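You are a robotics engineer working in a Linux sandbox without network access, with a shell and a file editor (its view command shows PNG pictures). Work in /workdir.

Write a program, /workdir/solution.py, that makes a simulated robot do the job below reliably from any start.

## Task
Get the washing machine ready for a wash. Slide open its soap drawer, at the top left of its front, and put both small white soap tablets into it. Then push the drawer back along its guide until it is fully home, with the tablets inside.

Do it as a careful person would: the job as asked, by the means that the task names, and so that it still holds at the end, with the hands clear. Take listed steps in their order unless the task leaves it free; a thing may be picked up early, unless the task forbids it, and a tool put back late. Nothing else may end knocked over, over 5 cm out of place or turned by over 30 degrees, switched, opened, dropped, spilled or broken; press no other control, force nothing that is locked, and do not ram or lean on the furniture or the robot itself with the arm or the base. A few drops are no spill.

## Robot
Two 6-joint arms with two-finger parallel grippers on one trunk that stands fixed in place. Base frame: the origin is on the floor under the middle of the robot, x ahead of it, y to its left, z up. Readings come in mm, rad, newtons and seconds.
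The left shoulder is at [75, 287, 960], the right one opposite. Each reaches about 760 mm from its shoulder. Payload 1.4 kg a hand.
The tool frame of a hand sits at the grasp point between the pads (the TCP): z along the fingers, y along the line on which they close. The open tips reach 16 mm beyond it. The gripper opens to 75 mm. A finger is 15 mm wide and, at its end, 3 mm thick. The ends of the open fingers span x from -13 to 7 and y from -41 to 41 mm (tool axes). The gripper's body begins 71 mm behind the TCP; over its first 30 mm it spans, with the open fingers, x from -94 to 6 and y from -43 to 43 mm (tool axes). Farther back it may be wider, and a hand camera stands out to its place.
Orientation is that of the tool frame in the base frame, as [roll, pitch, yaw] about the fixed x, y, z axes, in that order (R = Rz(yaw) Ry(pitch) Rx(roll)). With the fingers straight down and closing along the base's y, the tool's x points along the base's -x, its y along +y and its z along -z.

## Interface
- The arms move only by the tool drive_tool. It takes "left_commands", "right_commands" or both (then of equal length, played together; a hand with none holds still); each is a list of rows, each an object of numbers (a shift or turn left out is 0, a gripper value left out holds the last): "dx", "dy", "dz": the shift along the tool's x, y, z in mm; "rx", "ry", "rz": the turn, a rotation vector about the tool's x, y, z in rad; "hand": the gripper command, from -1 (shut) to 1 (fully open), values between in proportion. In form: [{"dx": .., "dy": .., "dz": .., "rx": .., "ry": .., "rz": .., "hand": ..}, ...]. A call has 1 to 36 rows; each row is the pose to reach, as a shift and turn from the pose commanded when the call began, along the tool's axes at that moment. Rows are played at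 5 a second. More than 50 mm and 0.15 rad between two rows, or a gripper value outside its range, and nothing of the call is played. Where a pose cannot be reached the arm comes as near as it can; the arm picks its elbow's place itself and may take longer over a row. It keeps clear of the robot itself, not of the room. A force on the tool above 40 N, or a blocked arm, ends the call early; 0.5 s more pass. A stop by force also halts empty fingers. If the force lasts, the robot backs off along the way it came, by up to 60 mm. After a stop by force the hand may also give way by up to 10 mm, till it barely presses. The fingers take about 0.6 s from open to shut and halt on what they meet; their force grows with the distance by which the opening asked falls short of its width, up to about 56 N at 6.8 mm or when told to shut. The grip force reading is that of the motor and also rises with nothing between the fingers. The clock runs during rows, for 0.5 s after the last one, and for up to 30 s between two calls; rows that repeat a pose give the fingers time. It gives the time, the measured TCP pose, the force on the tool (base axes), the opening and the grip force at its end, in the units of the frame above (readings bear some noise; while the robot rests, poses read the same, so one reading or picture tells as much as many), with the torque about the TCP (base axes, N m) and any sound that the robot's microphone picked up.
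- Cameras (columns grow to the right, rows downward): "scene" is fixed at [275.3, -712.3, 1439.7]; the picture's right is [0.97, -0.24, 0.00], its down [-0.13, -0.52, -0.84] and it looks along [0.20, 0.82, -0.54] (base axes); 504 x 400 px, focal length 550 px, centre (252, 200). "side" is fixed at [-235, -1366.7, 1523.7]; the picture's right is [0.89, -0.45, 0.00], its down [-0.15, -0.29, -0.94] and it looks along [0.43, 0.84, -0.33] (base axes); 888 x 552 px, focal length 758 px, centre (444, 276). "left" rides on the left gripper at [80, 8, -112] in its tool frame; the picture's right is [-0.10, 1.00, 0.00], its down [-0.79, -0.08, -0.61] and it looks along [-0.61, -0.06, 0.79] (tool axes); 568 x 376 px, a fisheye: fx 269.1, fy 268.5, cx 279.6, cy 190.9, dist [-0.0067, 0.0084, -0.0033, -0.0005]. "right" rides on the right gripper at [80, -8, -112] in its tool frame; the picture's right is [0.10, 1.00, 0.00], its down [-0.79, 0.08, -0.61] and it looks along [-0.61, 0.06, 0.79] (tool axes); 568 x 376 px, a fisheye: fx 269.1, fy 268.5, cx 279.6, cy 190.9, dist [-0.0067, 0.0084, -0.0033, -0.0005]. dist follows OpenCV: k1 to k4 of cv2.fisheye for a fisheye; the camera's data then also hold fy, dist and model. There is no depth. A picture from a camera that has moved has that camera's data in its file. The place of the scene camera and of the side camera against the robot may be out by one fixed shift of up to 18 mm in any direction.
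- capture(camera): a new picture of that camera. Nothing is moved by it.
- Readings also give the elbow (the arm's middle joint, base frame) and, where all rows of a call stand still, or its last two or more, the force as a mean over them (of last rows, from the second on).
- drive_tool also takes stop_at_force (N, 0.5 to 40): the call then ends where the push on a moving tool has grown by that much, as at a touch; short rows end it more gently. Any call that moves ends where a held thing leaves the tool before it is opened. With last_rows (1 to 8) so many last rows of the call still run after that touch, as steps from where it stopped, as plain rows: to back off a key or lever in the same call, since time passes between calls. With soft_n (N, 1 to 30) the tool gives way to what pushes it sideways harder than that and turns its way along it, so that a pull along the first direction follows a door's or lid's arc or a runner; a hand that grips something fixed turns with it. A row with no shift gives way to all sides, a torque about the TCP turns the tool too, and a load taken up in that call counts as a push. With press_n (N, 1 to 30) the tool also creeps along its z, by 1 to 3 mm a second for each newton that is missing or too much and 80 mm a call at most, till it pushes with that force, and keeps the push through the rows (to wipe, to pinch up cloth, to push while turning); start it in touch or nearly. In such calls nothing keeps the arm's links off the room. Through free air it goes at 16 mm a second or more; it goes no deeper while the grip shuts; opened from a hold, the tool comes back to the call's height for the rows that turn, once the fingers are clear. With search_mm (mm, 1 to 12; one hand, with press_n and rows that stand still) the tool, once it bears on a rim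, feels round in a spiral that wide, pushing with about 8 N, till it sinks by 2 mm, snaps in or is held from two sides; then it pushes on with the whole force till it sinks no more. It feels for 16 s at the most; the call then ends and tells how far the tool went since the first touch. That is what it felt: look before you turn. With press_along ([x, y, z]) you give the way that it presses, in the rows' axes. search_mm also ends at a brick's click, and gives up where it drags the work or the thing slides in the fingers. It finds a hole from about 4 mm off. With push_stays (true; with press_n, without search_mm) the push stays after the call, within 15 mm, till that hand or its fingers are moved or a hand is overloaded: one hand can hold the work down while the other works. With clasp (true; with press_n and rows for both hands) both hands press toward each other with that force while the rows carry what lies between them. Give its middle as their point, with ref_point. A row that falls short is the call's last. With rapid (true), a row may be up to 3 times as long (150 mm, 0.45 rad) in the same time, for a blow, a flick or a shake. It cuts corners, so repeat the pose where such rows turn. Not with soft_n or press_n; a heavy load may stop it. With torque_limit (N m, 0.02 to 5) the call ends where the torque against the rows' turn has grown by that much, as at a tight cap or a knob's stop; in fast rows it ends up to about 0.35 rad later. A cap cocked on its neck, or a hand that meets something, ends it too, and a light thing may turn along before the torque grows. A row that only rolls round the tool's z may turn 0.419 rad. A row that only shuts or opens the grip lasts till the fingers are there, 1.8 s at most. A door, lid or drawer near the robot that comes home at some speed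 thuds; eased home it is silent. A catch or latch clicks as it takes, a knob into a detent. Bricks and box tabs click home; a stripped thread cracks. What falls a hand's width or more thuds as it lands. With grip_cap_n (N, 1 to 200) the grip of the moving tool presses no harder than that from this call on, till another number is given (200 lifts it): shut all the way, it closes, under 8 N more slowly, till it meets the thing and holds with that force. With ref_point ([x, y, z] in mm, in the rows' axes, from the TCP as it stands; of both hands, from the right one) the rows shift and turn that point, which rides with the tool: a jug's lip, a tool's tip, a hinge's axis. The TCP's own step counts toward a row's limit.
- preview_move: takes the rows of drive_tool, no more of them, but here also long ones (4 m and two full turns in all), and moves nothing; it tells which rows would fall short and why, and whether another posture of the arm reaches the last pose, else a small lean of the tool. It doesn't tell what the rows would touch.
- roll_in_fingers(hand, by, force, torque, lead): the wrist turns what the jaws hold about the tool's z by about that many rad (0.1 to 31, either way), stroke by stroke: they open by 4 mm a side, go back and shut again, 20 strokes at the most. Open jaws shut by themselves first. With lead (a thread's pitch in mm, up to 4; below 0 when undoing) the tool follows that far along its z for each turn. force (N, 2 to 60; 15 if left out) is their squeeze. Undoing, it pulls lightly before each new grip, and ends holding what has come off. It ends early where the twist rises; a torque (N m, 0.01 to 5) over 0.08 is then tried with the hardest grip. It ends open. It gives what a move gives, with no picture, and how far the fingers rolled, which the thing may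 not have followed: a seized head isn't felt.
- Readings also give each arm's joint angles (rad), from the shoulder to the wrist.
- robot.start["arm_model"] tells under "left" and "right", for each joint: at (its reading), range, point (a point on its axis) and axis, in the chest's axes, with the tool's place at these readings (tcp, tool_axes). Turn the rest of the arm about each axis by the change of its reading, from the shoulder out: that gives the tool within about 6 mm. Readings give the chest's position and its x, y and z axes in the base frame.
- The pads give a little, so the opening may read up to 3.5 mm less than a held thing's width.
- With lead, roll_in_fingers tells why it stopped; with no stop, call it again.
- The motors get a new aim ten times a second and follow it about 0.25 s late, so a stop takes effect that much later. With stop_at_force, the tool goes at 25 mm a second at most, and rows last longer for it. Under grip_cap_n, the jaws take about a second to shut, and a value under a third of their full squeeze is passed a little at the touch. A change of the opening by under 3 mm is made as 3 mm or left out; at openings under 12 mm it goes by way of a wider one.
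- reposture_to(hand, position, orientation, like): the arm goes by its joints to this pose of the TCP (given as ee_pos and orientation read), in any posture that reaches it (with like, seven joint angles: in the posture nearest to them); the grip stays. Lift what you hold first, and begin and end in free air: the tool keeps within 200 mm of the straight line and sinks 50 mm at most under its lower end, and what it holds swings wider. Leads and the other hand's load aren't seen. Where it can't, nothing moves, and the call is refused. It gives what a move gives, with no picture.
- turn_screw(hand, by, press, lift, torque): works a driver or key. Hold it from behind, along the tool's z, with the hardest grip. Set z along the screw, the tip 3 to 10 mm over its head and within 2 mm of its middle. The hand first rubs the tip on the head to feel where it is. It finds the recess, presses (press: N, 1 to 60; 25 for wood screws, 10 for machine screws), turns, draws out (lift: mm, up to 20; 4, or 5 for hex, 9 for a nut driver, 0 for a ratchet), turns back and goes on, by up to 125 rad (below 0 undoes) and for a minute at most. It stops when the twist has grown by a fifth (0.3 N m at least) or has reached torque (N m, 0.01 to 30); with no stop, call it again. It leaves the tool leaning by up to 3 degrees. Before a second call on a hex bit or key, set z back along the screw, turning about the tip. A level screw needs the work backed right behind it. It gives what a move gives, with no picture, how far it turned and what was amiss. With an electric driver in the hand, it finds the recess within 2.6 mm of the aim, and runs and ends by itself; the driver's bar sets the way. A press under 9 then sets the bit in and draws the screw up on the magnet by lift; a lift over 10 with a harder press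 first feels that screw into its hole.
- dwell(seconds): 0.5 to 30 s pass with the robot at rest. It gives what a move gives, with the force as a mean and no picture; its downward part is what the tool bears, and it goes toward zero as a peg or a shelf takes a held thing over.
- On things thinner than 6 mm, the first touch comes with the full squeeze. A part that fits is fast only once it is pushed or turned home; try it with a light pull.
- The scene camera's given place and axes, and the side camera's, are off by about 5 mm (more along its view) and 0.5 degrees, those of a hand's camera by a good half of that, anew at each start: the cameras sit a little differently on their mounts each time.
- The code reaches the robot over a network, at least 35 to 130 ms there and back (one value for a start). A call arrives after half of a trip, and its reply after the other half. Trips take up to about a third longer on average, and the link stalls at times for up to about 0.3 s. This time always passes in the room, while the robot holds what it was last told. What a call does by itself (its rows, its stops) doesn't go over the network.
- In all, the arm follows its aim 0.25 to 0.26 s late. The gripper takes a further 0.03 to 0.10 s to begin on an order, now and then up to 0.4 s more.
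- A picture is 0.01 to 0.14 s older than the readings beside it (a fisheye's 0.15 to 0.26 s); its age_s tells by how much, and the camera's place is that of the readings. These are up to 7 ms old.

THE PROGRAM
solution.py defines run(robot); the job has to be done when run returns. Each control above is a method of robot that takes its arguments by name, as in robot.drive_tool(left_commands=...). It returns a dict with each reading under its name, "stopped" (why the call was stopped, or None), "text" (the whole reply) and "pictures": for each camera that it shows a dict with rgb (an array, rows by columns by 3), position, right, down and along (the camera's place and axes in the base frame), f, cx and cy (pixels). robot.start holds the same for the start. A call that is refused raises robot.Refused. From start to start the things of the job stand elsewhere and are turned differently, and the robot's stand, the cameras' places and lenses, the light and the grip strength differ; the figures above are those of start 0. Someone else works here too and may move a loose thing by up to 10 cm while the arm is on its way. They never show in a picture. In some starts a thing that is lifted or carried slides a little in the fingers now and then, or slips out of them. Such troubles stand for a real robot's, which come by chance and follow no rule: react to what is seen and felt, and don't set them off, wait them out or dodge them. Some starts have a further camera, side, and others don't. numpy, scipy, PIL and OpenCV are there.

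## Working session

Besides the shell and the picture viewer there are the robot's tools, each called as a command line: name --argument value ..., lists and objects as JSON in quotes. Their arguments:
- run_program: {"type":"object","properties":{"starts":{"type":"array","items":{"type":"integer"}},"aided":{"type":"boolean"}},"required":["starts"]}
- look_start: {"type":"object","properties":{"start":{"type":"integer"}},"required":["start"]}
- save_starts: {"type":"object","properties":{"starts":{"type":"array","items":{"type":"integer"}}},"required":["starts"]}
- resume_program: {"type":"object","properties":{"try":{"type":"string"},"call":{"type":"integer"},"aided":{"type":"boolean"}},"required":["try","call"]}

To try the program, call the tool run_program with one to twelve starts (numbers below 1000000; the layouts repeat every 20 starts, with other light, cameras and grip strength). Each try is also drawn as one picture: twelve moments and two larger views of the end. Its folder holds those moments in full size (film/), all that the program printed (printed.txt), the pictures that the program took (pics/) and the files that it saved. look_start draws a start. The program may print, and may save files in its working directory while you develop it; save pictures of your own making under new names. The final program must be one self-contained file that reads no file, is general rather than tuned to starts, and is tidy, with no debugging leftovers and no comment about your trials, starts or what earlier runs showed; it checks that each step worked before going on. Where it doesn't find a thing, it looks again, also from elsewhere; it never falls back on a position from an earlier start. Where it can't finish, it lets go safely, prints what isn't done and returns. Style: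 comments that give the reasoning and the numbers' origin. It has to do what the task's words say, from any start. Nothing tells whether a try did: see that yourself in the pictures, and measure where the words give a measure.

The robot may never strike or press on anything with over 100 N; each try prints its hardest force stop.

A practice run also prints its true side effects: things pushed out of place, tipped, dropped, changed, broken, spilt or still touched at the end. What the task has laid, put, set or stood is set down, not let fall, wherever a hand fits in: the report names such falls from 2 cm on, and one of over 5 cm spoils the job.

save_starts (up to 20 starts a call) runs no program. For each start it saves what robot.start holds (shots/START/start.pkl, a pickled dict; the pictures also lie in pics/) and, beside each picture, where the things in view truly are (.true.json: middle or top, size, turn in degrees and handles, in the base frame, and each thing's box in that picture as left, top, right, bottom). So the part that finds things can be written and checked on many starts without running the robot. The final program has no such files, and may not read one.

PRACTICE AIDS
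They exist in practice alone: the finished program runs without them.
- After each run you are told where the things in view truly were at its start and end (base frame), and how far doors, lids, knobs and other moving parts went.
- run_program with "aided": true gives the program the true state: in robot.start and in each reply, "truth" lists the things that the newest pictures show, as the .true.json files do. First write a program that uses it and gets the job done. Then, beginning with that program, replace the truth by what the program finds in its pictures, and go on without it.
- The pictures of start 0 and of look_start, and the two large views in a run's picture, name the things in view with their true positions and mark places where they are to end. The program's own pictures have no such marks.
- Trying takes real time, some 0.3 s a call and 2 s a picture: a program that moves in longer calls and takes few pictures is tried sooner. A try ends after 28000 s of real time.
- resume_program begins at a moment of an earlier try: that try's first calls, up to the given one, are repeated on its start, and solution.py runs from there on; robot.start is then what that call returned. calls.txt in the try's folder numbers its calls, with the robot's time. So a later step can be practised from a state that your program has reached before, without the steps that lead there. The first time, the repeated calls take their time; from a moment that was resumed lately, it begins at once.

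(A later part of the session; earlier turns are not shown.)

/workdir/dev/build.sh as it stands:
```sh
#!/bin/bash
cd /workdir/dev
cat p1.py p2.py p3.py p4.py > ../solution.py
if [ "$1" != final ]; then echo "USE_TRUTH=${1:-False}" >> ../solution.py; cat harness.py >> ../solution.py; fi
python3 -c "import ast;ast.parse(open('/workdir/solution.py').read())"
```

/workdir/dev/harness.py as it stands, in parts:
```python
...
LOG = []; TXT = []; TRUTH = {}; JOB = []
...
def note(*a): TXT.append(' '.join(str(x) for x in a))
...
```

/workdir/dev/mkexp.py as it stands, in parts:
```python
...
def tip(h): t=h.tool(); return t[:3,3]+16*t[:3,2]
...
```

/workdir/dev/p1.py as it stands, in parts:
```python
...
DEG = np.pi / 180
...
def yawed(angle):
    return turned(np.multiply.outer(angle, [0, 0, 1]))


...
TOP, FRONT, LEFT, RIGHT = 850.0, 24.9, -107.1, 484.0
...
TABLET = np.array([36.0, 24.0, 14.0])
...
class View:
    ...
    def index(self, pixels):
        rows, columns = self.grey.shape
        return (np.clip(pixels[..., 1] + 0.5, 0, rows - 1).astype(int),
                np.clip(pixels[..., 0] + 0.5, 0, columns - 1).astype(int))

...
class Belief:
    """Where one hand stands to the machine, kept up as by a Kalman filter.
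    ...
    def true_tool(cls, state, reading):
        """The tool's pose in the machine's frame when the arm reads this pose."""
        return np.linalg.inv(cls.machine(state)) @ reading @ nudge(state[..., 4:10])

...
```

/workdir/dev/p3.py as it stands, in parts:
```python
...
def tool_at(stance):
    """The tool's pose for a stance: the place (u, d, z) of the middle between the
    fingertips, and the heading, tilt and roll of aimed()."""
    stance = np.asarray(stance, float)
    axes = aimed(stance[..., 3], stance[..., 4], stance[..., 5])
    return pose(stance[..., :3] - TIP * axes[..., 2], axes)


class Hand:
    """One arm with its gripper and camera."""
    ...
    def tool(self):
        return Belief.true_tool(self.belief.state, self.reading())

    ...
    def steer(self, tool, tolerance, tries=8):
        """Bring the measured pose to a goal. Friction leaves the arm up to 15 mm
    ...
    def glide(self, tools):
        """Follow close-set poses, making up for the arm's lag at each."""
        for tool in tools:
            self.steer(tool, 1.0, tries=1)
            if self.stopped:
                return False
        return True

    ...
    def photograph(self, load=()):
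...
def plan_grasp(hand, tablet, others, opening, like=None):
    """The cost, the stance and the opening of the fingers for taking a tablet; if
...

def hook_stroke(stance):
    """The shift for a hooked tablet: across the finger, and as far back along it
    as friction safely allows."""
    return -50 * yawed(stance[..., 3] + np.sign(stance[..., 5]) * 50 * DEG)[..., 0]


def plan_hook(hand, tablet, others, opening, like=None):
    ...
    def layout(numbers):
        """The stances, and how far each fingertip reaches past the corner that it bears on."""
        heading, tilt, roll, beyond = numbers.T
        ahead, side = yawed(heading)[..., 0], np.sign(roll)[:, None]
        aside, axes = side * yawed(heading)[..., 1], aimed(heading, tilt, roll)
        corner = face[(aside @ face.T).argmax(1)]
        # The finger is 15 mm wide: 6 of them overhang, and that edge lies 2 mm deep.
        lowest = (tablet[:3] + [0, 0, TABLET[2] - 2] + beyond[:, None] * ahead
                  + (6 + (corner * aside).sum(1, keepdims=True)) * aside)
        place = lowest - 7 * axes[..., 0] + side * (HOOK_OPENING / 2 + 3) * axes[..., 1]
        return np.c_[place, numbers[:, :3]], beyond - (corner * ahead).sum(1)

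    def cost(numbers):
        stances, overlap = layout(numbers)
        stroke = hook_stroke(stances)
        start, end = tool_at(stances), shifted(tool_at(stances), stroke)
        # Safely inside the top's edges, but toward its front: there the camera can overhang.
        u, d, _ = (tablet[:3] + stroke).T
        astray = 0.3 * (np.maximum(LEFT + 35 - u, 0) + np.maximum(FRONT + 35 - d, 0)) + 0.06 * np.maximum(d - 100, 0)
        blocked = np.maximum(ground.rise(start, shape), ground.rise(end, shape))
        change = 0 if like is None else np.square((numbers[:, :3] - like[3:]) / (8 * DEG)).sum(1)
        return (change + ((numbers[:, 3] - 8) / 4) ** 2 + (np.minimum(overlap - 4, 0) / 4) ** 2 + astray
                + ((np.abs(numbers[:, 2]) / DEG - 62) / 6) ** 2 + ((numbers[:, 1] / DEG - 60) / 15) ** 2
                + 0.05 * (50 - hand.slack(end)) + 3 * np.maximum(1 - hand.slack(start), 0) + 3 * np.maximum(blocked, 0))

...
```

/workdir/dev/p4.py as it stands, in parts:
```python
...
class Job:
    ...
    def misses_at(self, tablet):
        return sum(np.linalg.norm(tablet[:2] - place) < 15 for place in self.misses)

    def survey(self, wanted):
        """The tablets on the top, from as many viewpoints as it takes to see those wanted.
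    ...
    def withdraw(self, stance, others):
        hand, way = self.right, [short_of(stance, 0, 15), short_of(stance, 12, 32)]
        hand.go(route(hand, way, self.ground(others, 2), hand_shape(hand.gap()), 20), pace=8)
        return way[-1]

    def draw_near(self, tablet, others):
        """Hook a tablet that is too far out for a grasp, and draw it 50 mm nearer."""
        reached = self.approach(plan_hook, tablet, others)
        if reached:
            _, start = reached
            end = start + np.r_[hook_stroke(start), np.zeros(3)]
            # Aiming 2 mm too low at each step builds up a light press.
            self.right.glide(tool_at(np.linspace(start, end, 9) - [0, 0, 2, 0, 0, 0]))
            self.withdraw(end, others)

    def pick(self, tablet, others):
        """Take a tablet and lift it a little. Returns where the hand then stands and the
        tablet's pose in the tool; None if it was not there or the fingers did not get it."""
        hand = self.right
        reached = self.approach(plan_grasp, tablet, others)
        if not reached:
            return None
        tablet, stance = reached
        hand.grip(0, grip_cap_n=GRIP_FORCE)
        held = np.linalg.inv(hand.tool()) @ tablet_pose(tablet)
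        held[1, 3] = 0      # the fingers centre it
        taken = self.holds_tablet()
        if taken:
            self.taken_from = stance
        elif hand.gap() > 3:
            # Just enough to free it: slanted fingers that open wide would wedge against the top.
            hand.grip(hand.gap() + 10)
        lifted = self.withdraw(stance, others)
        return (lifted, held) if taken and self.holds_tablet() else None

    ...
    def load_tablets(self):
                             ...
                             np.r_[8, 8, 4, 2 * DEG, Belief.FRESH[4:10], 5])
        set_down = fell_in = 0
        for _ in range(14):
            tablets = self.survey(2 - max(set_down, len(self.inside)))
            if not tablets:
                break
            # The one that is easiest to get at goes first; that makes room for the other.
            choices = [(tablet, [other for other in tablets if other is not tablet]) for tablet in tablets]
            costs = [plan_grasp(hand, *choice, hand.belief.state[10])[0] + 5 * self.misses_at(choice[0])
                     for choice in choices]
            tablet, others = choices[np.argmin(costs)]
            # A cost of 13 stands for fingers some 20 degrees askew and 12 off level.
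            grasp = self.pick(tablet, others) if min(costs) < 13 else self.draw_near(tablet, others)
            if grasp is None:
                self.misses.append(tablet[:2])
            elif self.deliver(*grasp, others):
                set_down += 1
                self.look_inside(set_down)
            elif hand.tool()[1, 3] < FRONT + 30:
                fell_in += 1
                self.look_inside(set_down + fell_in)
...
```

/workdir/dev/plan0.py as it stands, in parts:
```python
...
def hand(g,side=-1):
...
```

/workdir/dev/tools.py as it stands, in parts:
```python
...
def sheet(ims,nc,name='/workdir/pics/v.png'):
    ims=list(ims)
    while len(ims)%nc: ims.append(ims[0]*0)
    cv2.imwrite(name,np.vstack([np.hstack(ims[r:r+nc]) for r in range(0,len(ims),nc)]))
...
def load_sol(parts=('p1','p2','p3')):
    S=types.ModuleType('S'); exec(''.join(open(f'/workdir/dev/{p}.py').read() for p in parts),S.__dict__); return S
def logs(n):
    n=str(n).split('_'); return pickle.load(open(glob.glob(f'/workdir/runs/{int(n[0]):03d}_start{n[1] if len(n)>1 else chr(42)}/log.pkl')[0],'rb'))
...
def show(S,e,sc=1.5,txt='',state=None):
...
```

resume_program --try "010_start103" --call 63 --aided true

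```text
start 103: the program ran to its end; ended at 247 s after 90 calls; force stops 0; side effects: washer drawer is still touched; picture: runs/016_start103/film.png
truly, at the start (base frame, mm): washing machine soap drawer middle [737.0, -121.0, 770.0], slid to 0.0 (shut 0.0, open 200.0); dishwasher tablet middle [721.0, -99.0, 857.0], turned -45.0 degrees; dishwasher tablet middle [682.0, -125.0, 857.0], turned 74.0 degrees; washing machine start button middle [367.0, -374.0, 760.0], slid to -0.0 (shut 0.0, open 2.0); washing machine power button middle [441.0, -300.0, 760.0], slid to -0.0 (shut 0.0, open 2.0); bread board middle [346.0, 459.0, 1165.0], turned -45.0 degrees
truly, at the end (base frame, mm): washing machine soap drawer middle [598.0, 18.0, 770.0], slid to 197.1 (shut 0.0, open 200.0); dishwasher tablet middle [809.0, -88.0, 857.0], turned -54.0 degrees; washing machine soap drawer inside top [645.0, 33.0, 741.0], turned -135.0 degrees; dishwasher tablet middle [631.0, 47.0, 748.0], turned 135.0 degrees; washing machine program dial middle [545.0, -184.0, 776.0], turned to -0.0 degrees (shut 0.0, open 315.0); face cloth middle [723.0, -368.0, 853.0], its own corners [[501.0, -365.0, 853.0], [713.0, -581.0, 853.0], [933.0, -372.0, 853.0], [721.0, -157.0, 853.0]], 100% lying open; washing machine power button middle [441.0, -300.0, 760.0], slid to -0.0 (shut 0.0, open 2.0); washing machine door middle [545.0, -195.0, 442.0], turned to 0.0 degrees (shut 0.0, open 130.0)
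truly, parts that move: washing machine soap drawer slides from 0 (shut) to 200 (open) mm: 0 at the start, 0 to 197.3 on the way, 197.1 at the end; washing machine start button slides from 0 (shut) to 2 (open) mm: -0 at the start, -0 to -0 on the way, -0 at the end; washing machine power button slides from 0 (shut) to 2 (open) mm: -0 at the start, -0 to -0 on the way, -0 at the end; washing machine program dial turns from 0 (shut) to 315 (open) degrees: -0 at the start, -0 to -0 on the way, -0 at the end; washing machine door turns from 0 (shut) to 130 (open) degrees: 0 at the start, 0 to 0 on the way, 0 at the end; washer's stopcock turns from 0 (shut) to 90 (open) degrees: 90 at the start, 90 to 90 on the way, 90 at the end
true [array([-60.1, 129.4, 850. ,  86. ,   0. ])]
grasp cost 95.1
true [array([-62.2, 130.1, 850. ,  85. ,   0. ])]
grasp cost 96.2
true [array([-63.6, 130.1, 850. ,  83. ,   0. ])]
grasp cost 100.9
true [array([-65.8, 130.8, 850. ,  82. ,   0. ])]
grasp cost 107.1
```

```bash
cd /workdir/dev && sed 's/  */ /g' ../runs/016_start103/trace.txt | sed 's/ true s.*//; s/lag.*F /F /; s/, (\[-39.6.*//; s/gap 3.*slk/slk/' | cut -c1-170 | sed -n '2,52p' | grep -v plan_grasp
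```

```text
2 LOOK 0 r look_from<survey match 0.88 jump [0.1 0.1 1.4] [-0.1 -0.1 0.1] state [ 665.7 -48. 6.3 -134.1 -4.7 -0.4 -12. -0.4 -3.1 0.7 197. ]
 tablets [([-59.2, 128.6, 850. , 90. , 41.6])] true [([-60.1, 129.4, 850. , 86. , 0. ])
 plan_hook [-53.7 149.6 882.8 158.5 80. -74.1] cost 12.1 gap 34
3 123s r approach<draw_near tip [ 14.1 122.1 971.1] F [-6. -0.8 0.9] slk 65 72 
4 LOOK 1 r approach<draw_near match 0.79 jump [-3.8 -4.9 9.5] [2.2 1.3 0.3] state [ 666.5 -49. 5.6 -134. -11.7 -7.8 -11.7 1.7 -1.9 1.1 197. ]
 tablets [([-60.1, 121.6, 850. , 90. , 58.2])] true [([-60.1, 129.4, 850. , 86. , 0. ])
 plan_hook [-56. 144. 882.9 156.2 80. -72.9] cost 8.4 gap 34
5 125s r approach<draw_near tip [-33.5 138. 934.1] F [-14.6 -4.2 2.6] slk 23 74 
6 LOOK 2 r approach<draw_near match 0.74 jump [-0. 0.1 0.8] [ 0. -0. -0.2] state [ 666.5 -49. 5.6 -134. -11.8 -8.6 -11.7 1.8 -1.9 0.9 197.1]
 tablets [([-59. , 121.8, 850. , 90. , 51.8])] true [([-60.1, 129.4, 850. , 86. , 0. ])
 plan_hook [-55.3 144.6 882.8 156. 79.7 -72.4] cost 7.6 gap 34
7 127s r steer<glide tip [-44.2 139.6 917. ] F [-9.4 -2.9 1.7] slk 13 76 
8 129s r steer<glide tip [-52.5 141.3 905.1] F [-9.1 -2.7 1.9] slk 5 76 
9 130s r steer<glide tip [-56.2 143. 895.7] F [-4.2 -1.5 1. ] slk 1 76 
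10 131s r steer<touch_down tip [-55.9 144.3 891.5] F [-6.2 -2. 3.1] slk 1 76 
11 132s r steer<touch_down tip [-56.2 144.7 890.6] F [2.1 1.6 2.4] slk 2 76 
12 133s r steer<touch_down tip [-55.7 145.4 890.4] F [8.7 3.3 0.2] slk 2 76 
13 134s r steer<glide tip [-56.3 144.9 889.9] F [-8.3 -1.9 2.7] slk 1 76 
14 135s r steer<glide tip [-53.3 143. 886.7] F [ 7.3 2.4 -1.3] slk 5 76 
15 136s r steer<glide tip [-47. 139.7 879.5] F [ 8.9 0.2 -1. ] slk 11 77 
16 138s r steer<glide tip [-49.4 128.3 879.3] F [10. 2.4 -0.4] slk 15 77 
17 139s r steer<glide tip [-48.8 119.2 879.4] F [ 8.3 1.4 -0.6] slk 20 77 
18 140s r steer<glide tip [-47.5 112.4 878.7] F [-0.2 -1.5 0.2] slk 25 78 
19 141s r steer<glide tip [-45.5 107.2 879.2] F [ 4.2 0.8 -1.2] slk 29 78 
20 142s r steer<glide tip [-43.6 102.1 879.5] F [ 7.8 2.7 -1.4] slk 33 78 
21 143s r steer<glide tip [-41.5 95.9 879. ] F [ 5.9 1.3 -2.2] slk 38 78 
22 145s r withdraw<draw_near tip [-30.1 93. 905.9] F [ 0.1 -0.2 -1.2] slk 48 77 
23 149s r look_from<survey tip [109.5 -30.1 951.4] F [ 2.2 2.2 -0.8] gap 74.5 0.0 slk 27 58 
24 LOOK 3 r look_from<survey match 0.88 jump [ -2.6 -10.6 -6.1] [-2.3 -1. -0.5] state [ 667. -49.7 4.7 -133.9 -3.2 -0.4 -9. -0.5 -3. 0.3 197. ]
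 tablets [([-61.7, 128.6, 850. , 82.5, 59.9])] true [([-62.2, 130.1, 850. , 85. , 0. ])
 plan_hook [-56.2 149.5 882.9 158.9 80. -73. ] cost 11.0 gap 34
25 156s r approach<draw_near tip [ 11.3 123.1 973.2] F [-5.2 -1.4 1.7] slk 65 75 
26 LOOK 4 r approach<draw_near match 0.78 jump [-2.5 -2.9 9.8] [1.8 1. 0.6] state [ 667.5 -50.3 4.1 -133.9 -8.6 -8.5 -9. 1.2 -2.1 0.9 197.1]
 tablets [([-62.1, 123.8, 850. , 82.5, 60. ])] true [([-62.2, 130.1, 850. , 85. , 0. ])
 plan_hook [-57.3 145.7 882.8 157. 79.4 -72. ] cost 8.9 gap 34
27 159s r approach<draw_near tip [-34.7 139.5 937.1] F [-7.9 -2.1 1.1] slk 23 76 
28 LOOK 5 r approach<draw_near match 0.77 jump [ 0.2 -0.7 -0.9] [ 0. -0. -0.1] state [ 667.5 -50.3 4.2 -133.9 -8.8 -7.5 -9.3 1.3 -2.1 0.8 197.1]
 tablets [([-60.6, 122.5, 850. , 90. , 52.3])] true [([-62.2, 130.1, 850. , 85. , 0. ])
 plan_hook [-57. 145.2 882.8 156.9 79.6 -72.4] cost 7.7 gap 34
29 161s r steer<glide tip [-44.7 140.6 913.9] F [-8.2 -1.7 1.5] slk 12 76 
30 162s r steer<glide tip [-54.8 142.3 905.1] F [-8.5 -1.7 1.7] slk 4 76 
31 164s r steer<glide tip [-58.1 144.3 894.8] F [-7.7 -1.5 2. ] slk 0 76 
32 165s r steer<touch_down tip [-58.1 145.3 891.9] F [ 6.9 1.8 -0.1] slk 1 76 
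33 166s r steer<touch_down tip [-57.9 145.4 890. ] F [3.5 1.6 1.9] slk 2 76 
34 167s r steer<touch_down tip [-57.9 145.5 889.5] F [-4.2 -1.7 1.7] slk 2 76 
35 168s r steer<touch_down tip [-57.9 145.3 889.7] F [-3.9 0.1 1.8] slk 2 76 
36 168s r steer<glide tip [-57.9 145.3 889.6] F [-7.1 -2.3 2.6] slk 1 76 
37 169s r steer<glide tip [-55.3 143.1 885.9] F [ 0.3 -0.8 0.9] slk 5 76 
38 171s r steer<glide tip [-48.4 140.8 878.5] F [ 6.7 0.9 -0.7] slk 11 77 
```

```bash
cd /workdir/dev && python3 - <<'E'
from tools import *
S=load_sol(); A=logs('16_103'); B=logs('15_107')
sheet([show(S,e,1.25,t) for e,t in ((A[1],'103 far'),(A[2],'103 near'),(B[1],'107 far'),(B[2],'107 near'))],2)
for e in (A[0],A[1],A[2],B[1],B[2]):
    f=lambda s:(lambda T:T[:3,3]+16*T[:3,2])(S.Belief.true_tool(s,e['reading']))
    J=np.array([(f(e['state']+d*1e-4)-f(e['state']))/1e-4 for d in np.eye(11)]).T
    print('cam',e['camera'][:3,3],'tip sd',np.sqrt(np.diag(J@e['cov']@J.T)))
E
```

```text
cam [ 207.5 -132.3 1022.1] tip sd [0.6 1.1 0.9]
cam [160.6 139.  983.4] tip sd [2.4 5.6 3.5]
cam [116.7 158.8 938. ] tip sd [2.8 5.9 2.6]
cam [ 17.  -54.3 954.4] tip sd [6.7 6.2 6.6]
cam [-18.9 -19.8 916.8] tip sd [5.8 6.6 4.7]
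```

View /workdir/pics/v.png

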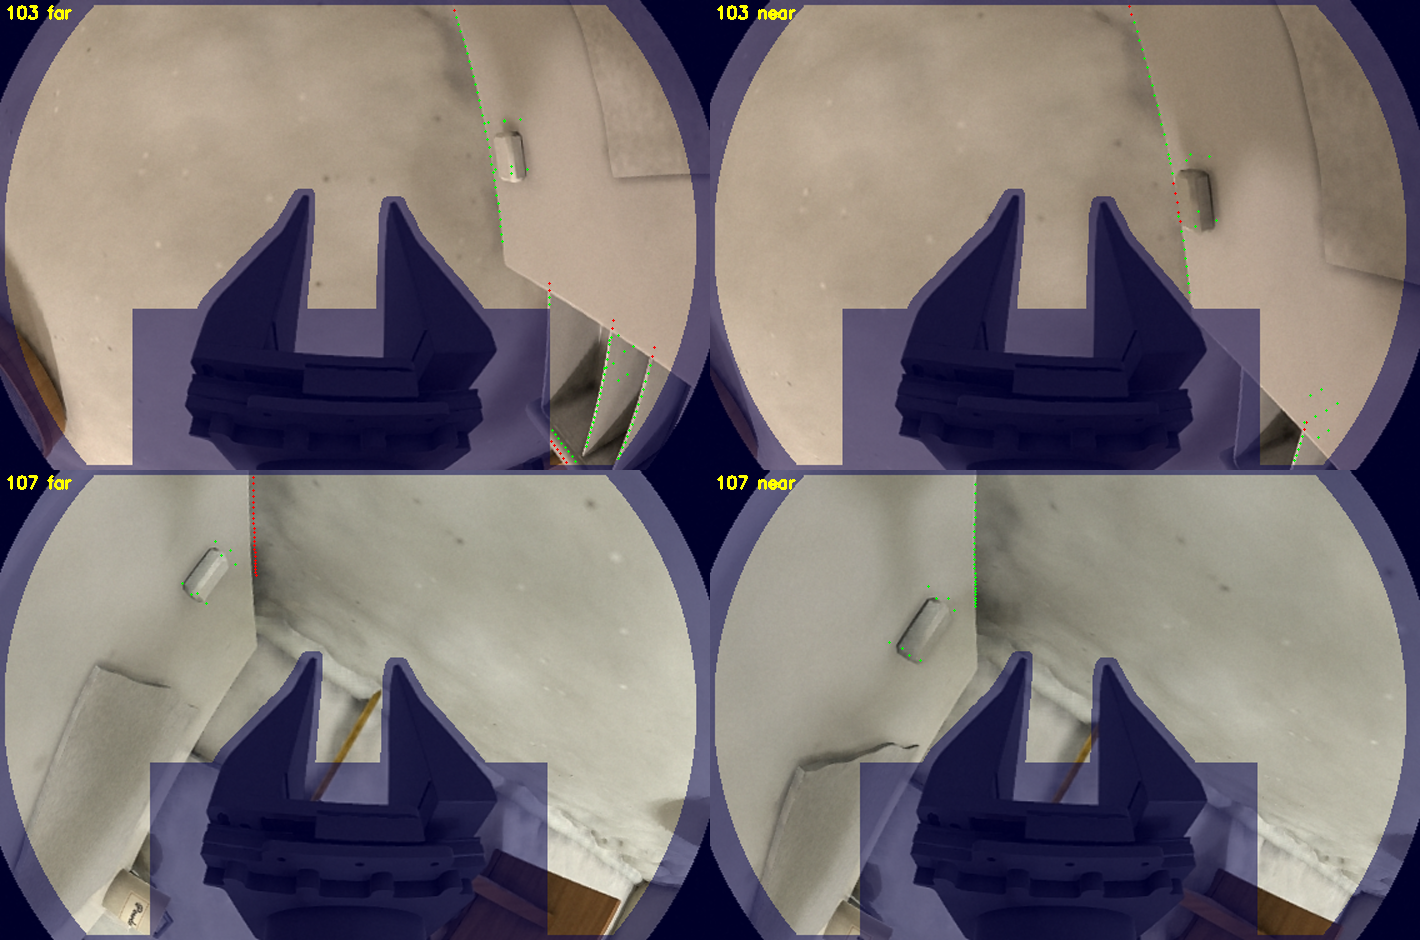

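```bash
cd /workdir/dev && python3 - <<'E'
s=open('p3.py').read()
s=s.replace('''        # The finger is 15 mm wide: 6 of them overhang, and that edge lies 2 mm deep.
        lowest = (tablet[:3] + [0, 0, TABLET[2] - 2] + beyond[:, None] * ahead
                  + (6 + (corner * aside).sum(1, keepdims=True)) * aside)''','''        # 10 of the fingertip's 15 mm overhang, which puts its outer edge 3 mm deep.
        lowest = (tablet[:3] + [0, 0, TABLET[2] - 3] + beyond[:, None] * ahead
                  + (10 + (corner * aside).sum(1, keepdims=True)) * aside)''')
s=s.replace('''def hook_stroke(stance):
    """The shift for a hooked tablet: across the finger, and as far back along it
    as friction safely allows."""
    return -50 * yawed(stance[..., 3] + np.sign(stance[..., 5]) * 50 * DEG)[..., 0]
''','''def hook_stroke(stance, across=38, back=32):
    """The shift for a hooked tablet: across the finger, and as far back along it
    as friction safely allows, 40 degrees."""
    axes = yawed(stance[..., 3])
    return -back * axes[..., 0] - across * np.sign(stance[..., 5:]) * axes[..., 1]
''')
open('p3.py','w').write(s)
s=open('p4.py').read()
a=s.index('            _, start = reached'); b=s.index('    def pick(')
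s=s[:a]+'''            hand, (_, start) = self.right, reached
            # Aiming 2 mm too low at each step builds up a light press. Friction makes the
            # arm lag sideways, so it has to be under way before the finger draws back.
            sideways = start + np.r_[hook_stroke(start, 8, 0) - [0, 0, 2], np.zeros(3)]
            end = sideways + np.r_[hook_stroke(start), np.zeros(3)]
            for _ in range(4):
                if np.linalg.norm(hand.steer(tool_at(sideways), 0, tries=1)[:2]) < 4:
                    break
            hand.glide(tool_at(np.linspace(sideways, end, 8)[1:]))
            self.withdraw(end, others)

'''+s[b:]
open('p4.py','w').write(s)
E
cat > e3.py <<'E'
_td=Hand.touch_down
def td(self,tool):
    _td(self,tool); self.photograph(); LOG[-1]['tag']='touch'; note('touch',tip(self)-(tool[:3,3]+16*tool[:3,2]))
Hand.touch_down=td
def body(job):
    h=job.right
    for k in range(4):
        ts=job.survey(1); print('true',[np.r_[x[:3],np.degrees(x[3])%180,x[4]] for x in h.robot.tabs if x[2]>840])
        if not ts: break
        c=plan_grasp(h,ts[0],[],h.belief.state[10])[0]; print('grasp cost %.1f'%c)
        if c<9 and k or k==3: break
        job.draw_near(ts[0],[])
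E
python3 mkexp.py 10_103 12 e3.py
```

```text
resume at call 63
```

resume_program --try "010_start103" --call 63 --aided true

```text
start 103: the program ran to its end; ended at 219 s after 74 calls; force stops 0; side effects: washer drawer is still touched; picture: runs/017_start103/film.png
truly, at the start (base frame, mm): washing machine soap drawer middle [737.0, -121.0, 770.0], slid to 0.0 (shut 0.0, open 200.0); dishwasher tablet middle [721.0, -99.0, 857.0], turned -45.0 degrees; dishwasher tablet middle [682.0, -125.0, 857.0], turned 74.0 degrees; washing machine start button middle [367.0, -374.0, 760.0], slid to -0.0 (shut 0.0, open 2.0); washing machine power button middle [441.0, -300.0, 760.0], slid to -0.0 (shut 0.0, open 2.0); bread board middle [346.0, 459.0, 1165.0], turned -45.0 degrees
truly, at the end (base frame, mm): washing machine soap drawer middle [598.0, 18.0, 770.0], slid to 197.1 (shut 0.0, open 200.0); dishwasher tablet middle [692.0, -90.0, 857.0], turned -51.0 degrees; washing machine soap drawer inside top [645.0, 33.0, 741.0], turned -135.0 degrees; washing machine program dial middle [545.0, -184.0, 776.0], turned to -0.0 degrees (shut 0.0, open 315.0); face cloth middle [723.0, -368.0, 853.0], its own corners [[501.0, -365.0, 853.0], [713.0, -581.0, 853.0], [933.0, -372.0, 853.0], [721.0, -157.0, 853.0]], 100% lying open; washing machine start button middle [367.0, -374.0, 760.0], slid to -0.0 (shut 0.0, open 2.0); washing machine door middle [545.0, -195.0, 442.0], turned to 0.0 degrees (shut 0.0, open 130.0)
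truly, parts that move: washing machine soap drawer slides from 0 (shut) to 200 (open) mm: 0 at the start, 0 to 197.2 on the way, 197.1 at the end; washing machine start button slides from 0 (shut) to 2 (open) mm: -0 at the start, -0 to -0 on the way, -0 at the end; washing machine power button slides from 0 (shut) to 2 (open) mm: -0 at the start, -0 to -0 on the way, -0 at the end; washing machine program dial turns from 0 (shut) to 315 (open) degrees: -0 at the start, -0 to -0 on the way, -0 at the end; washing machine door turns from 0 (shut) to 130 (open) degrees: 0 at the start, 0 to 0 on the way, 0 at the end; washer's stopcock turns from 0 (shut) to 90 (open) degrees: 90 at the start, 90 to 90 on the way, 90 at the end
true [array([-60.1, 129.4, 850. ,  86. ,   0. ])]
grasp cost 94.6
true [array([-60.1, 101.1, 850. ,  82. ,   0. ])]
grasp cost 52.5
true [array([ -4.9, 103.9, 850. ,  83. ,   0. ])]
grasp cost 15.2
true [array([ 14.1,  50.9, 850. ,  84. ,   0. ])]
grasp cost 2.1
```

```bash
cd /workdir/dev && python3 - <<'E'
s=open('p3.py').read()
s=s.replace("np.maximum(FRONT + 35 - d, 0)) + 0.06 * np.maximum(d - 100, 0)","np.maximum(FRONT + 45 - d, 0)) + 0.06 * np.maximum(d - 100, 0)")
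open('p3.py','w').write(s)
s=open('p4.py').read()
s=s.replace("+ 5 * self.misses_at(choice[0])","+ 3 * self.misses_at(choice[0])").replace("""            # A cost of 13 stands for fingers some 20 degrees askew and 12 off level.
            grasp = self.pick(tablet, others) if min(costs) < 13 else""","""            # A cost of 10 stands for fingers some 15 degrees askew and as much off level.
            grasp = self.pick(tablet, others) if min(costs) < 10 else""").replace("and draw it 50 mm nearer.","and draw it some 40 mm nearer.")
open('p4.py','w').write(s)
E
./build.sh
```

```text
(no output)
```

run_program --starts '[202,203,204,206,208,210,211,217]'

```text
start 202: the program ran to its end; ended at 159 s after 94 calls; force stops 0; side effects: none; picture: runs/018_start202/film.png
truly, at the start (base frame, mm): washing machine soap drawer middle [773.0, -156.0, 770.0], slid to 0.0 (shut 0.0, open 200.0); dishwasher tablet middle [735.0, -135.0, 857.0], turned 10.0 degrees; dishwasher tablet middle [663.0, -207.0, 857.0], turned 119.0 degrees; washing machine power button middle [477.0, -335.0, 760.0], slid to -0.0 (shut 0.0, open 2.0); bread board middle [381.0, 424.0, 1165.0], turned -45.0 degrees; washing machine start button middle [402.0, -409.0, 760.0], slid to -0.0 (shut 0.0, open 2.0); washing machine program dial middle [580.0, -219.0, 776.0], turned to -0.0 degrees (shut 0.0, open 315.0)
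truly, at the end (base frame, mm): washing machine soap drawer middle [773.0, -156.0, 770.0], slid to 0.0 (shut 0.0, open 200.0); dishwasher tablet middle [793.0, -142.0, 756.0], turned 23.0 degrees; dishwasher tablet middle [808.0, -119.0, 748.0], turned 137.0 degrees; washing machine program dial middle [580.0, -219.0, 776.0], turned to -0.0 degrees (shut 0.0, open 315.0); washing machine power button middle [477.0, -335.0, 760.0], slid to -0.0 (shut 0.0, open 2.0); face cloth middle [758.0, -403.0, 853.0], its own corners [[536.0, -401.0, 853.0], [749.0, -616.0, 853.0], [969.0, -407.0, 853.0], [757.0, -192.0, 853.0]], 100% lying open; washing machine door middle [581.0, -230.0, 442.0], turned to 0.0 degrees (shut 0.0, open 130.0)
truly, parts that move: washing machine soap drawer slides from 0 (shut) to 200 (open) mm: 0 at the start, 0 to 197.6 on the way, 0 at the end; washing machine power button slides from 0 (shut) to 2 (open) mm: -0 at the start, -0 to -0 on the way, -0 at the end; washing machine start button slides from 0 (shut) to 2 (open) mm: -0 at the start, -0 to -0 on the way, -0 at the end; washing machine program dial turns from 0 (shut) to 315 (open) degrees: -0 at the start, -0 to -0 on the way, -0 at the end; washing machine door turns from 0 (shut) to 130 (open) degrees: 0 at the start, 0 to 0 on the way, 0 at the end
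Done: both tablets are in the drawer, and it is home.
calls 94 looks 16 real 419s low matches []

start 203: the program ran to its end; ended at 160 s after 94 calls; force stops 0; side effects: none; picture: runs/018_start203/film.png
truly, at the start (base frame, mm): washing machine soap drawer middle [737.0, -121.0, 770.0], slid to 0.0 (shut 0.0, open 200.0); dishwasher tablet middle [721.0, -99.0, 857.0], turned -45.0 degrees; dishwasher tablet middle [682.0, -125.0, 857.0], turned 75.0 degrees; bread board middle [346.0, 460.0, 1165.0], turned -45.0 degrees; washing machine power button middle [441.0, -299.0, 760.0], slid to -0.0 (shut 0.0, open 2.0); washing machine start button middle [367.0, -374.0, 760.0], slid to -0.0 (shut 0.0, open 2.0); washing machine program dial middle [545.0, -184.0, 776.0], turned to -0.0 degrees (shut 0.0, open 315.0)
truly, at the end (base frame, mm): washing machine soap drawer middle [737.0, -121.0, 770.0], slid to 0.0 (shut 0.0, open 200.0); dishwasher tablet middle [774.0, -89.0, 762.0], turned -45.0 degrees; dishwasher tablet middle [771.0, -87.0, 748.0], turned 135.0 degrees; washing machine program dial middle [545.0, -184.0, 776.0], turned to -0.0 degrees (shut 0.0, open 315.0); washing machine power button middle [441.0, -299.0, 760.0], slid to -0.0 (shut 0.0, open 2.0); face cloth middle [723.0, -368.0, 853.0], its own corners [[501.0, -365.0, 853.0], [713.0, -581.0, 853.0], [934.0, -372.0, 853.0], [721.0, -156.0, 853.0]], 100% lying open
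truly, parts that move: washing machine soap drawer slides from 0 (shut) to 200 (open) mm: 0 at the start, 0 to 197.2 on the way, 0 at the end; washing machine power button slides from 0 (shut) to 2 (open) mm: -0 at the start, -0 to -0 on the way, -0 at the end; washing machine start button slides from 0 (shut) to 2 (open) mm: -0 at the start, -0 to -0 on the way, -0 at the end; washing machine program dial turns from 0 (shut) to 315 (open) degrees: -0 at the start, -0 to -0 on the way, -0 at the end; washing machine door turns from 0 (shut) to 130 (open) degrees: 0 at the start, 0 to 0 on the way, 0 at the end
Done: both tablets are in the drawer, and it is home.
calls 94 looks 16 real 413s low matches []

start 204: the program ran to its end; ended at 161 s after 96 calls; force stops 0; side effects: none; picture: runs/018_start204/film.png
truly, at the start (base frame, mm): washing machine soap drawer middle [737.0, -121.0, 770.0], slid to 0.0 (shut 0.0, open 200.0); dishwasher tablet middle [735.0, -92.0, 857.0], turned -65.0 degrees; dishwasher tablet middle [685.0, -134.0, 857.0], turned 75.0 degrees; washing machine start button middle [367.0, -374.0, 760.0], slid to -0.0 (shut 0.0, open 2.0); washing machine power button middle [441.0, -299.0, 760.0], slid to -0.0 (shut 0.0, open 2.0); bread board middle [346.0, 460.0, 1165.0], turned -45.0 degrees
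truly, at the end (base frame, mm): washing machine soap drawer middle [737.0, -121.0, 770.0], slid to 0.0 (shut 0.0, open 200.0); dishwasher tablet middle [772.0, -98.0, 762.0], turned -50.0 degrees; dishwasher tablet middle [770.0, -89.0, 748.0], turned 135.0 degrees; washing machine program dial middle [545.0, -184.0, 776.0], turned to -0.0 degrees (shut 0.0, open 315.0); washing machine power button middle [441.0, -299.0, 760.0], slid to -0.0 (shut 0.0, open 2.0); face cloth middle [723.0, -368.0, 853.0], its own corners [[501.0, -365.0, 853.0], [713.0, -581.0, 853.0], [934.0, -372.0, 853.0], [721.0, -156.0, 853.0]], 100% lying open
truly, parts that move: washing machine soap drawer slides from 0 (shut) to 200 (open) mm: 0 at the start, 0 to 198.1 on the way, 0 at the end; washing machine start button slides from 0 (shut) to 2 (open) mm: -0 at the start, -0 to -0 on the way, -0 at the end; washing machine power button slides from 0 (shut) to 2 (open) mm: -0 at the start, -0 to -0 on the way, -0 at the end; washing machine program dial turns from 0 (shut) to 315 (open) degrees: -0 at the start, -0 to -0 on the way, -0 at the end; washing machine door turns from 0 (shut) to 130 (open) degrees: 0 at the start, 0 to 0 on the way, 0 at the end
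Done: both tablets are in the drawer, and it is home.
calls 96 looks 16 real 424s low matches []

start 206: the program ran to its end; ended at 170 s after 98 calls; force stops 0; side effects: none; picture: runs/018_start206/film.png
truly, at the start (base frame, mm): washing machine soap drawer middle [737.0, -121.0, 770.0], slid to 0.0 (shut 0.0, open 200.0); dishwasher tablet middle [732.0, -119.0, 857.0], turned 175.0 degrees; dishwasher tablet middle [674.0, -157.0, 857.0], turned 92.0 degrees; washing machine start button middle [367.0, -374.0, 760.0], slid to -0.0 (shut 0.0, open 2.0); bread board middle [346.0, 460.0, 1165.0], turned -45.0 degrees; washing machine power button middle [441.0, -299.0, 760.0], slid to -0.0 (shut 0.0, open 2.0)
truly, at the end (base frame, mm): washing machine soap drawer middle [737.0, -121.0, 770.0], slid to 0.0 (shut 0.0, open 200.0); dishwasher tablet middle [770.0, -87.0, 762.0], turned -139.0 degrees; dishwasher tablet middle [767.0, -90.0, 748.0], turned 135.0 degrees; washing machine program dial middle [545.0, -184.0, 776.0], turned to -0.0 degrees (shut 0.0, open 315.0); face cloth middle [723.0, -368.0, 853.0], its own corners [[501.0, -365.0, 853.0], [713.0, -581.0, 853.0], [934.0, -372.0, 853.0], [721.0, -156.0, 853.0]], 100% lying open; washing machine power button middle [441.0, -299.0, 760.0], slid to -0.0 (shut 0.0, open 2.0)
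truly, parts that move: washing machine soap drawer slides from 0 (shut) to 200 (open) mm: 0 at the start, 0 to 195.5 on the way, 0 at the end; washing machine start button slides from 0 (shut) to 2 (open) mm: -0 at the start, -0 to -0 on the way, -0 at the end; washing machine power button slides from 0 (shut) to 2 (open) mm: -0 at the start, -0 to -0 on the way, -0 at the end; washing machine program dial turns from 0 (shut) to 315 (open) degrees: -0 at the start, -0 to -0 on the way, -0 at the end; washing machine door turns from 0 (shut) to 130 (open) degrees: 0 at the start, 0 to 0 on the way, 0 at the end
Done: both tablets are in the drawer, and it is home.
calls 98 looks 16 real 445s low matches []

start 208: the program ran to its end; ended at 174 s after 97 calls; force stops 0; side effects: none; picture: runs/018_start208/film.png
truly, at the start (base frame, mm): washing machine soap drawer middle [737.0, -121.0, 770.0], slid to 0.0 (shut 0.0, open 200.0); dishwasher tablet middle [718.0, -106.0, 857.0], turned -22.0 degrees; dishwasher tablet middle [609.0, -213.0, 857.0], turned -85.0 degrees; washing machine power button middle [441.0, -299.0, 760.0], slid to -0.0 (shut 0.0, open 2.0); washing machine start button middle [367.0, -374.0, 760.0], slid to -0.0 (shut 0.0, open 2.0); washing machine program dial middle [545.0, -184.0, 776.0], turned to -0.0 degrees (shut 0.0, open 315.0); bread board middle [346.0, 460.0, 1165.0], turned -45.0 degrees
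truly, at the end (base frame, mm): washing machine soap drawer middle [737.0, -121.0, 770.0], slid to 0.0 (shut 0.0, open 200.0); dishwasher tablet middle [741.0, -105.0, 759.0], turned 125.0 degrees; dishwasher tablet middle [777.0, -82.0, 748.0], turned -132.0 degrees; washing machine program dial middle [545.0, -184.0, 776.0], turned to -0.0 degrees (shut 0.0, open 315.0); face cloth middle [723.0, -368.0, 853.0], its own corners [[501.0, -365.0, 853.0], [713.0, -581.0, 853.0], [934.0, -372.0, 853.0], [721.0, -156.0, 853.0]], 100% lying open; washing machine power button middle [441.0, -299.0, 760.0], slid to -0.0 (shut 0.0, open 2.0)
truly, parts that move: washing machine soap drawer slides from 0 (shut) to 200 (open) mm: 0 at the start, 0 to 198.9 on the way, 0 at the end; washing machine power button slides from 0 (shut) to 2 (open) mm: -0 at the start, -0 to -0 on the way, -0 at the end; washing machine start button slides from 0 (shut) to 2 (open) mm: -0 at the start, -0 to -0 on the way, -0 at the end; washing machine program dial turns from 0 (shut) to 315 (open) degrees: -0 at the start, -0 to -0 on the way, -0 at the end; washing machine door turns from 0 (shut) to 130 (open) degrees: 0 at the start, 0 to 0 on the way, 0 at the end
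Done: both tablets are in the drawer, and it is home.
calls 97 looks 16 real 446s low matches []

start 210: the program ran to its end; ended at 170 s after 95 calls; force stops 0; side effects: none; picture: runs/018_start210/film.png
truly, at the start (base frame, mm): washing machine soap drawer middle [773.0, -156.0, 770.0], slid to 0.0 (shut 0.0, open 200.0); dishwasher tablet middle [723.0, -122.0, 857.0], turned 115.0 degrees; dishwasher tablet middle [677.0, -195.0, 857.0], turned 134.0 degrees; washing machine power button middle [477.0, -335.0, 760.0], slid to -0.0 (shut 0.0, open 2.0); bread board middle [381.0, 424.0, 1165.0], turned -45.0 degrees; washing machine start button middle [402.0, -409.0, 760.0], slid to -0.0 (shut 0.0, open 2.0); washing machine program dial middle [580.0, -219.0, 776.0], turned to -0.0 degrees (shut 0.0, open 315.0)
truly, at the end (base frame, mm): washing machine soap drawer middle [773.0, -156.0, 770.0], slid to 0.0 (shut 0.0, open 200.0); dishwasher tablet middle [802.0, -130.0, 762.0], turned 135.0 degrees; dishwasher tablet middle [804.0, -123.0, 748.0], turned -141.0 degrees; washing machine program dial middle [580.0, -219.0, 776.0], turned to -0.0 degrees (shut 0.0, open 315.0); washing machine power button middle [477.0, -335.0, 760.0], slid to -0.0 (shut 0.0, open 2.0); face cloth middle [758.0, -403.0, 853.0], its own corners [[536.0, -401.0, 853.0], [749.0, -616.0, 853.0], [969.0, -407.0, 853.0], [757.0, -192.0, 853.0]], 100% lying open; washing machine door middle [581.0, -230.0, 442.0], turned to 0.0 degrees (shut 0.0, open 130.0)
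truly, parts that move: washing machine soap drawer slides from 0 (shut) to 200 (open) mm: 0 at the start, 0 to 200 on the way, 0 at the end; washing machine power button slides from 0 (shut) to 2 (open) mm: -0 at the start, -0 to -0 on the way, -0 at the end; washing machine start button slides from 0 (shut) to 2 (open) mm: -0 at the start, -0 to -0 on the way, -0 at the end; washing machine program dial turns from 0 (shut) to 315 (open) degrees: -0 at the start, -0 to -0 on the way, -0 at the end; washing machine door turns from 0 (shut) to 130 (open) degrees: 0 at the start, 0 to 0 on the way, 0 at the end
Done: both tablets are in the drawer, and it is home.
calls 95 looks 16 real 450s low matches []

start 211: the program ran to its end; ended at 195 s after 111 calls; force stops 1, the hardest at 40 N; side effects: none; picture: runs/018_start211/film.png
truly, at the start (base frame, mm): washing machine soap drawer middle [737.0, -121.0, 770.0], slid to 0.0 (shut 0.0, open 200.0); dishwasher tablet middle [742.0, -102.0, 857.0], turned -125.0 degrees; dishwasher tablet middle [682.0, -146.0, 857.0], turned 107.0 degrees; washing machine start button middle [367.0, -374.0, 760.0], slid to -0.0 (shut 0.0, open 2.0); washing machine power button middle [441.0, -299.0, 760.0], slid to -0.0 (shut 0.0, open 2.0); bread board middle [346.0, 460.0, 1165.0], turned -45.0 degrees
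truly, at the end (base frame, mm): washing machine soap drawer middle [737.0, -121.0, 770.0], slid to 0.0 (shut 0.0, open 200.0); dishwasher tablet middle [769.0, -98.0, 762.0], turned -48.0 degrees; dishwasher tablet middle [776.0, -95.0, 748.0], turned 135.0 degrees; washing machine program dial middle [545.0, -184.0, 776.0], turned to -0.0 degrees (shut 0.0, open 315.0); washing machine power button middle [441.0, -299.0, 760.0], slid to -0.0 (shut 0.0, open 2.0); face cloth middle [723.0, -368.0, 853.0], its own corners [[501.0, -365.0, 853.0], [713.0, -581.0, 853.0], [934.0, -372.0, 853.0], [721.0, -156.0, 853.0]], 100% lying open
truly, parts that move: washing machine soap drawer slides from 0 (shut) to 200 (open) mm: 0 at the start, 0 to 193.3 on the way, 0 at the end; washing machine start button slides from 0 (shut) to 2 (open) mm: -0 at the start, -0 to -0 on the way, -0 at the end; washing machine power button slides from 0 (shut) to 2 (open) mm: -0 at the start, -0 to -0 on the way, -0 at the end; washing machine program dial turns from 0 (shut) to 315 (open) degrees: -0 at the start, -0 to -0 on the way, -0 at the end; washing machine door turns from 0 (shut) to 130 (open) degrees: 0 at the start, 0 to 0 on the way, 0 at the end
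Done: both tablets are in the drawer, and it is home.
calls 111 looks 21 real 537s low matches []

start 217: the program ran to its end; ended at 166 s after 95 calls; force stops 0; side effects: none; picture: runs/018_start217/film.png
truly, at the start (base frame, mm): washing machine soap drawer middle [737.0, -121.0, 770.0], slid to 0.0 (shut 0.0, open 200.0); dishwasher tablet middle [709.0, -84.0, 857.0], turned -8.0 degrees; dishwasher tablet middle [643.0, -174.0, 857.0], turned -141.0 degrees; washing machine power button middle [441.0, -299.0, 760.0], slid to -0.0 (shut 0.0, open 2.0); washing machine program dial middle [545.0, -184.0, 776.0], turned to -0.0 degrees (shut 0.0, open 315.0); washing machine start button middle [367.0, -374.0, 760.0], slid to -0.0 (shut 0.0, open 2.0); bread board middle [346.0, 460.0, 1165.0], turned -45.0 degrees
truly, at the end (base frame, mm): washing machine soap drawer middle [737.0, -121.0, 770.0], slid to 0.0 (shut 0.0, open 200.0); dishwasher tablet middle [755.0, -103.0, 756.0], turned 50.0 degrees; dishwasher tablet middle [775.0, -79.0, 748.0], turned -130.0 degrees; washing machine program dial middle [545.0, -184.0, 776.0], turned to -0.0 degrees (shut 0.0, open 315.0); washing machine power button middle [441.0, -299.0, 760.0], slid to -0.0 (shut 0.0, open 2.0); washing machine start button middle [367.0, -374.0, 760.0], slid to -0.0 (shut 0.0, open 2.0); face cloth middle [723.0, -368.0, 853.0], its own corners [[501.0, -365.0, 853.0], [713.0, -581.0, 853.0], [934.0, -372.0, 853.0], [721.0, -156.0, 853.0]], 100% lying open
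truly, parts that move: washing machine soap drawer slides from 0 (shut) to 200 (open) mm: 0 at the start, 0 to 198.6 on the way, 0 at the end; washing machine power button slides from 0 (shut) to 2 (open) mm: -0 at the start, -0 to -0 on the way, -0 at the end; washing machine program dial turns from 0 (shut) to 315 (open) degrees: -0 at the start, -0 to -0 on the way, -0 at the end; washing machine start button slides from 0 (shut) to 2 (open) mm: -0 at the start, -0 to -0 on the way, -0 at the end; washing machine door turns from 0 (shut) to 130 (open) degrees: 0 at the start, 0 to 0 on the way, 0 at the end
Done: both tablets are in the drawer, and it is home.
calls 95 looks 16 real 433s low matches ['14:0.44']
```

```bash
cd /workdir/dev && cat > audit.py <<'E'
import sys,glob,re
for d in sorted(sum((glob.glob(f'/workdir/runs/{int(a):03d}_start*') for a in sys.argv[1:]),[])):
    L=[re.sub(' +',' ',l).replace('[ ','[') for l in open(d+'/trace.txt').read().splitlines()]; o=[]; fmax=0; plan=None; slide=0
    for l in L:
        m=re.match(r'(\d+) \d+s (\w) (\S+) tip \[(.*?)\].* F \[(.*?)\] gap (\S+) (\S+)',l)
        if 'plan_grasp' in l: plan=re.search(r'\[(.*?)\] cost (\S+)',l)
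        if 'plan_hook' in l and (not o or o[-1]!='HOOK'): o.append('HOOK')
        if 'tablets []' in l: o.append('none')
        if not m: continue
        tip=[float(x) for x in m[4].split()]; F=sum(float(x)**2 for x in m[5].split())**.5
        if m[2]=='r': fmax=max(fmax,F)
        if m[3]=='grip<pick': o.append('pick(c%s dz%.0f gap%s)'%(plan[2],tip[2]-float(plan[1].split()[2]),m[6]))
        if m[3]=='grip<deliver': o.append('rel(z%.0f)'%(tip[2]-741))
        if m[3]=='grip<take_handle': o.append('handle(%s)'%m[6])
        if m[3]=='slide<shut_drawer': slide=max(slide,F)
        if 'STOP' in l: o.append('STOP@%s:%s:%s'%(m[1],m[3],l.split('STOP')[1][:26]))
        if 'heard' in l: o.append(re.search('heard: (.*?)[\'"]',l)[1])
    print(d[-8:],*o,'Fr%.0f Fshut%.0f'%(fmax,slide))
E
python3 audit.py 18; sed 's/  */ /g' ../runs/018_start211/trace.txt | sed 's/state.*true s/s/; s/gap.*slk/slk/' | grep -B4 -A3 STOP | cut -c1-210
```

```text
start202 handle(26.9) pick(c1.0 dz1 gap35.5) rel(z42) pick(c1.2 dz3 gap23.5) rel(z42) none none click Fr18 Fshut22
start203 handle(29.1) pick(c2.0 dz0 gap35.6) rel(z44) pick(c7.0 dz6 gap35.6) rel(z40) click Fr15 Fshut20
start204 handle(28.0) pick(c1.5 dz1 gap35.6) rel(z39) pick(c2.9 dz7 gap35.5) rel(z34) click Fr16 Fshut25
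start206 handle(28.6) pick(c1.3 dz3 gap35.5) rel(z45) pick(c2.3 dz5 gap23.5) rel(z38) none click Fr16 Fshut23
start208 handle(27.8) pick(c1.5 dz-0 gap23.7) rel(z40) pick(c2.7 dz-0 gap23.4) rel(z36) click Fr15 Fshut24
start210 handle(27.2) pick(c1.4 dz0 gap23.7) rel(z37) pick(c2.2 dz1 gap35.5) rel(z45) click Fr17 Fshut24
start211 handle(27.4) pick(c1.2 dz3 gap35.7) rel(z42) pick(c7.9 dz-0 gap35.3) STOP@63:deliver<load_tablets: stopped in row 9 (right h pick(c3.3 dz-2 gap35.7) rel(z40) click STOP@106:release_handle<shut_drawer: stopped in row 2 (left ha Fr15 Fshut27
start217 handle(28.1) pick(c0.0 dz1 gap23.6) rel(z34) pick(c1.3 dz4 gap23.6) rel(z40) none click Fr15 Fshut24
60 106s r steer<touch_down tip [-15.2 98.7 862. ] lag [ 2.3 -0.8 11.9] F [0.8 1.7 1.4] slk 5 85 
61 109s r grip<pick tip [-16.2 98.8 859.9] lag [ 3. -0.3 9.7] F [-4.2 -2. 0.8] slk 5 85 
62 112s r withdraw<pick tip [ -7.6 86.7 879.8] lag [ -1.2 -2.1 -12.1] F [11.5 4.7 -0.4] slk 7 83 
 plan_release [-46.3 -81.9 786.4 170.9 47.5 -7.9] 
63 114s r deliver<load_tablets tip [-34.3 53.8 901.8] lag [0. 0. 0.] F [ 6.5 2.3 -0.8] slk 4 117 STOP stopped in row 9 (right hand): the held thing left the tool; the commanded pose is now the measured one 
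64 119s r look_from<look_inside tip [-46.4 -45.8 898.6] lag [ 1.9 0.1 -6.1] F [ 5.5 2.2 -1.3] slk 76 2 
65 LOOK 12 r look_from<look_inside match 0.71 jump [ 4.7 2.2 -16.1] [ 0.3 -1.1 -0. ] s []
 tablets [([-39.9, -77.1, 741. , 90. , 59.8])] true []
--
102 183s l slide<shut_drawer tip [ 14.2 14.3 754.8] lag [ 4.7 -0.7 8.7] F [-17.2 9.4 7.2] slk 39 48 
103 184s l slide<shut_drawer tip [ 13.8 15. 755. ] lag [ 4.8 -0.2 8.9] F [-16. 9.8 7.4] slk 38 48 
104 186s l slide<shut_drawer tip [ 13.7 16.2 755. ] lag [ 5. -0.3 9. ] F [-17.5 9.4 7. ] slk 37 48 ['heard: click']
105 187s l slide<shut_drawer tip [ 13.6 16.5 754.9] lag [4.6 0.2 8.9] F [-21.8 13.6 9. ] slk 36 48 
106 188s l release_handle<shut_drawer tip [ 14.4 16.3 755.6] lag [0. 0. 0.] F [ 1.7 -2.4 -1.4] slk 35 49 STOP stopped in row 2 (left hand): the force on the tool passed its limit at 40 N (the readings are from 
107 190s l grip<release_handle tip [ 14.6 15.7 752.2] lag [-0.6 0.3 -3.4] F [-0.4 0.1 -0.9] slk 35 49 
108 192s l release_handle<shut_drawer tip [ 16.8 -24.7 752. ] lag [ -3. 0.1 -12.7] F [ 4.3 -2.4 -3.4] slk 73 48 
109 193s l look_at_handle<shut_drawer tip [ 16.8 -53.1 758.4] lag [ -2.7 -0.8 -11.3] F [ 3.9 -1.3 -4.6] slk 102 48 
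```

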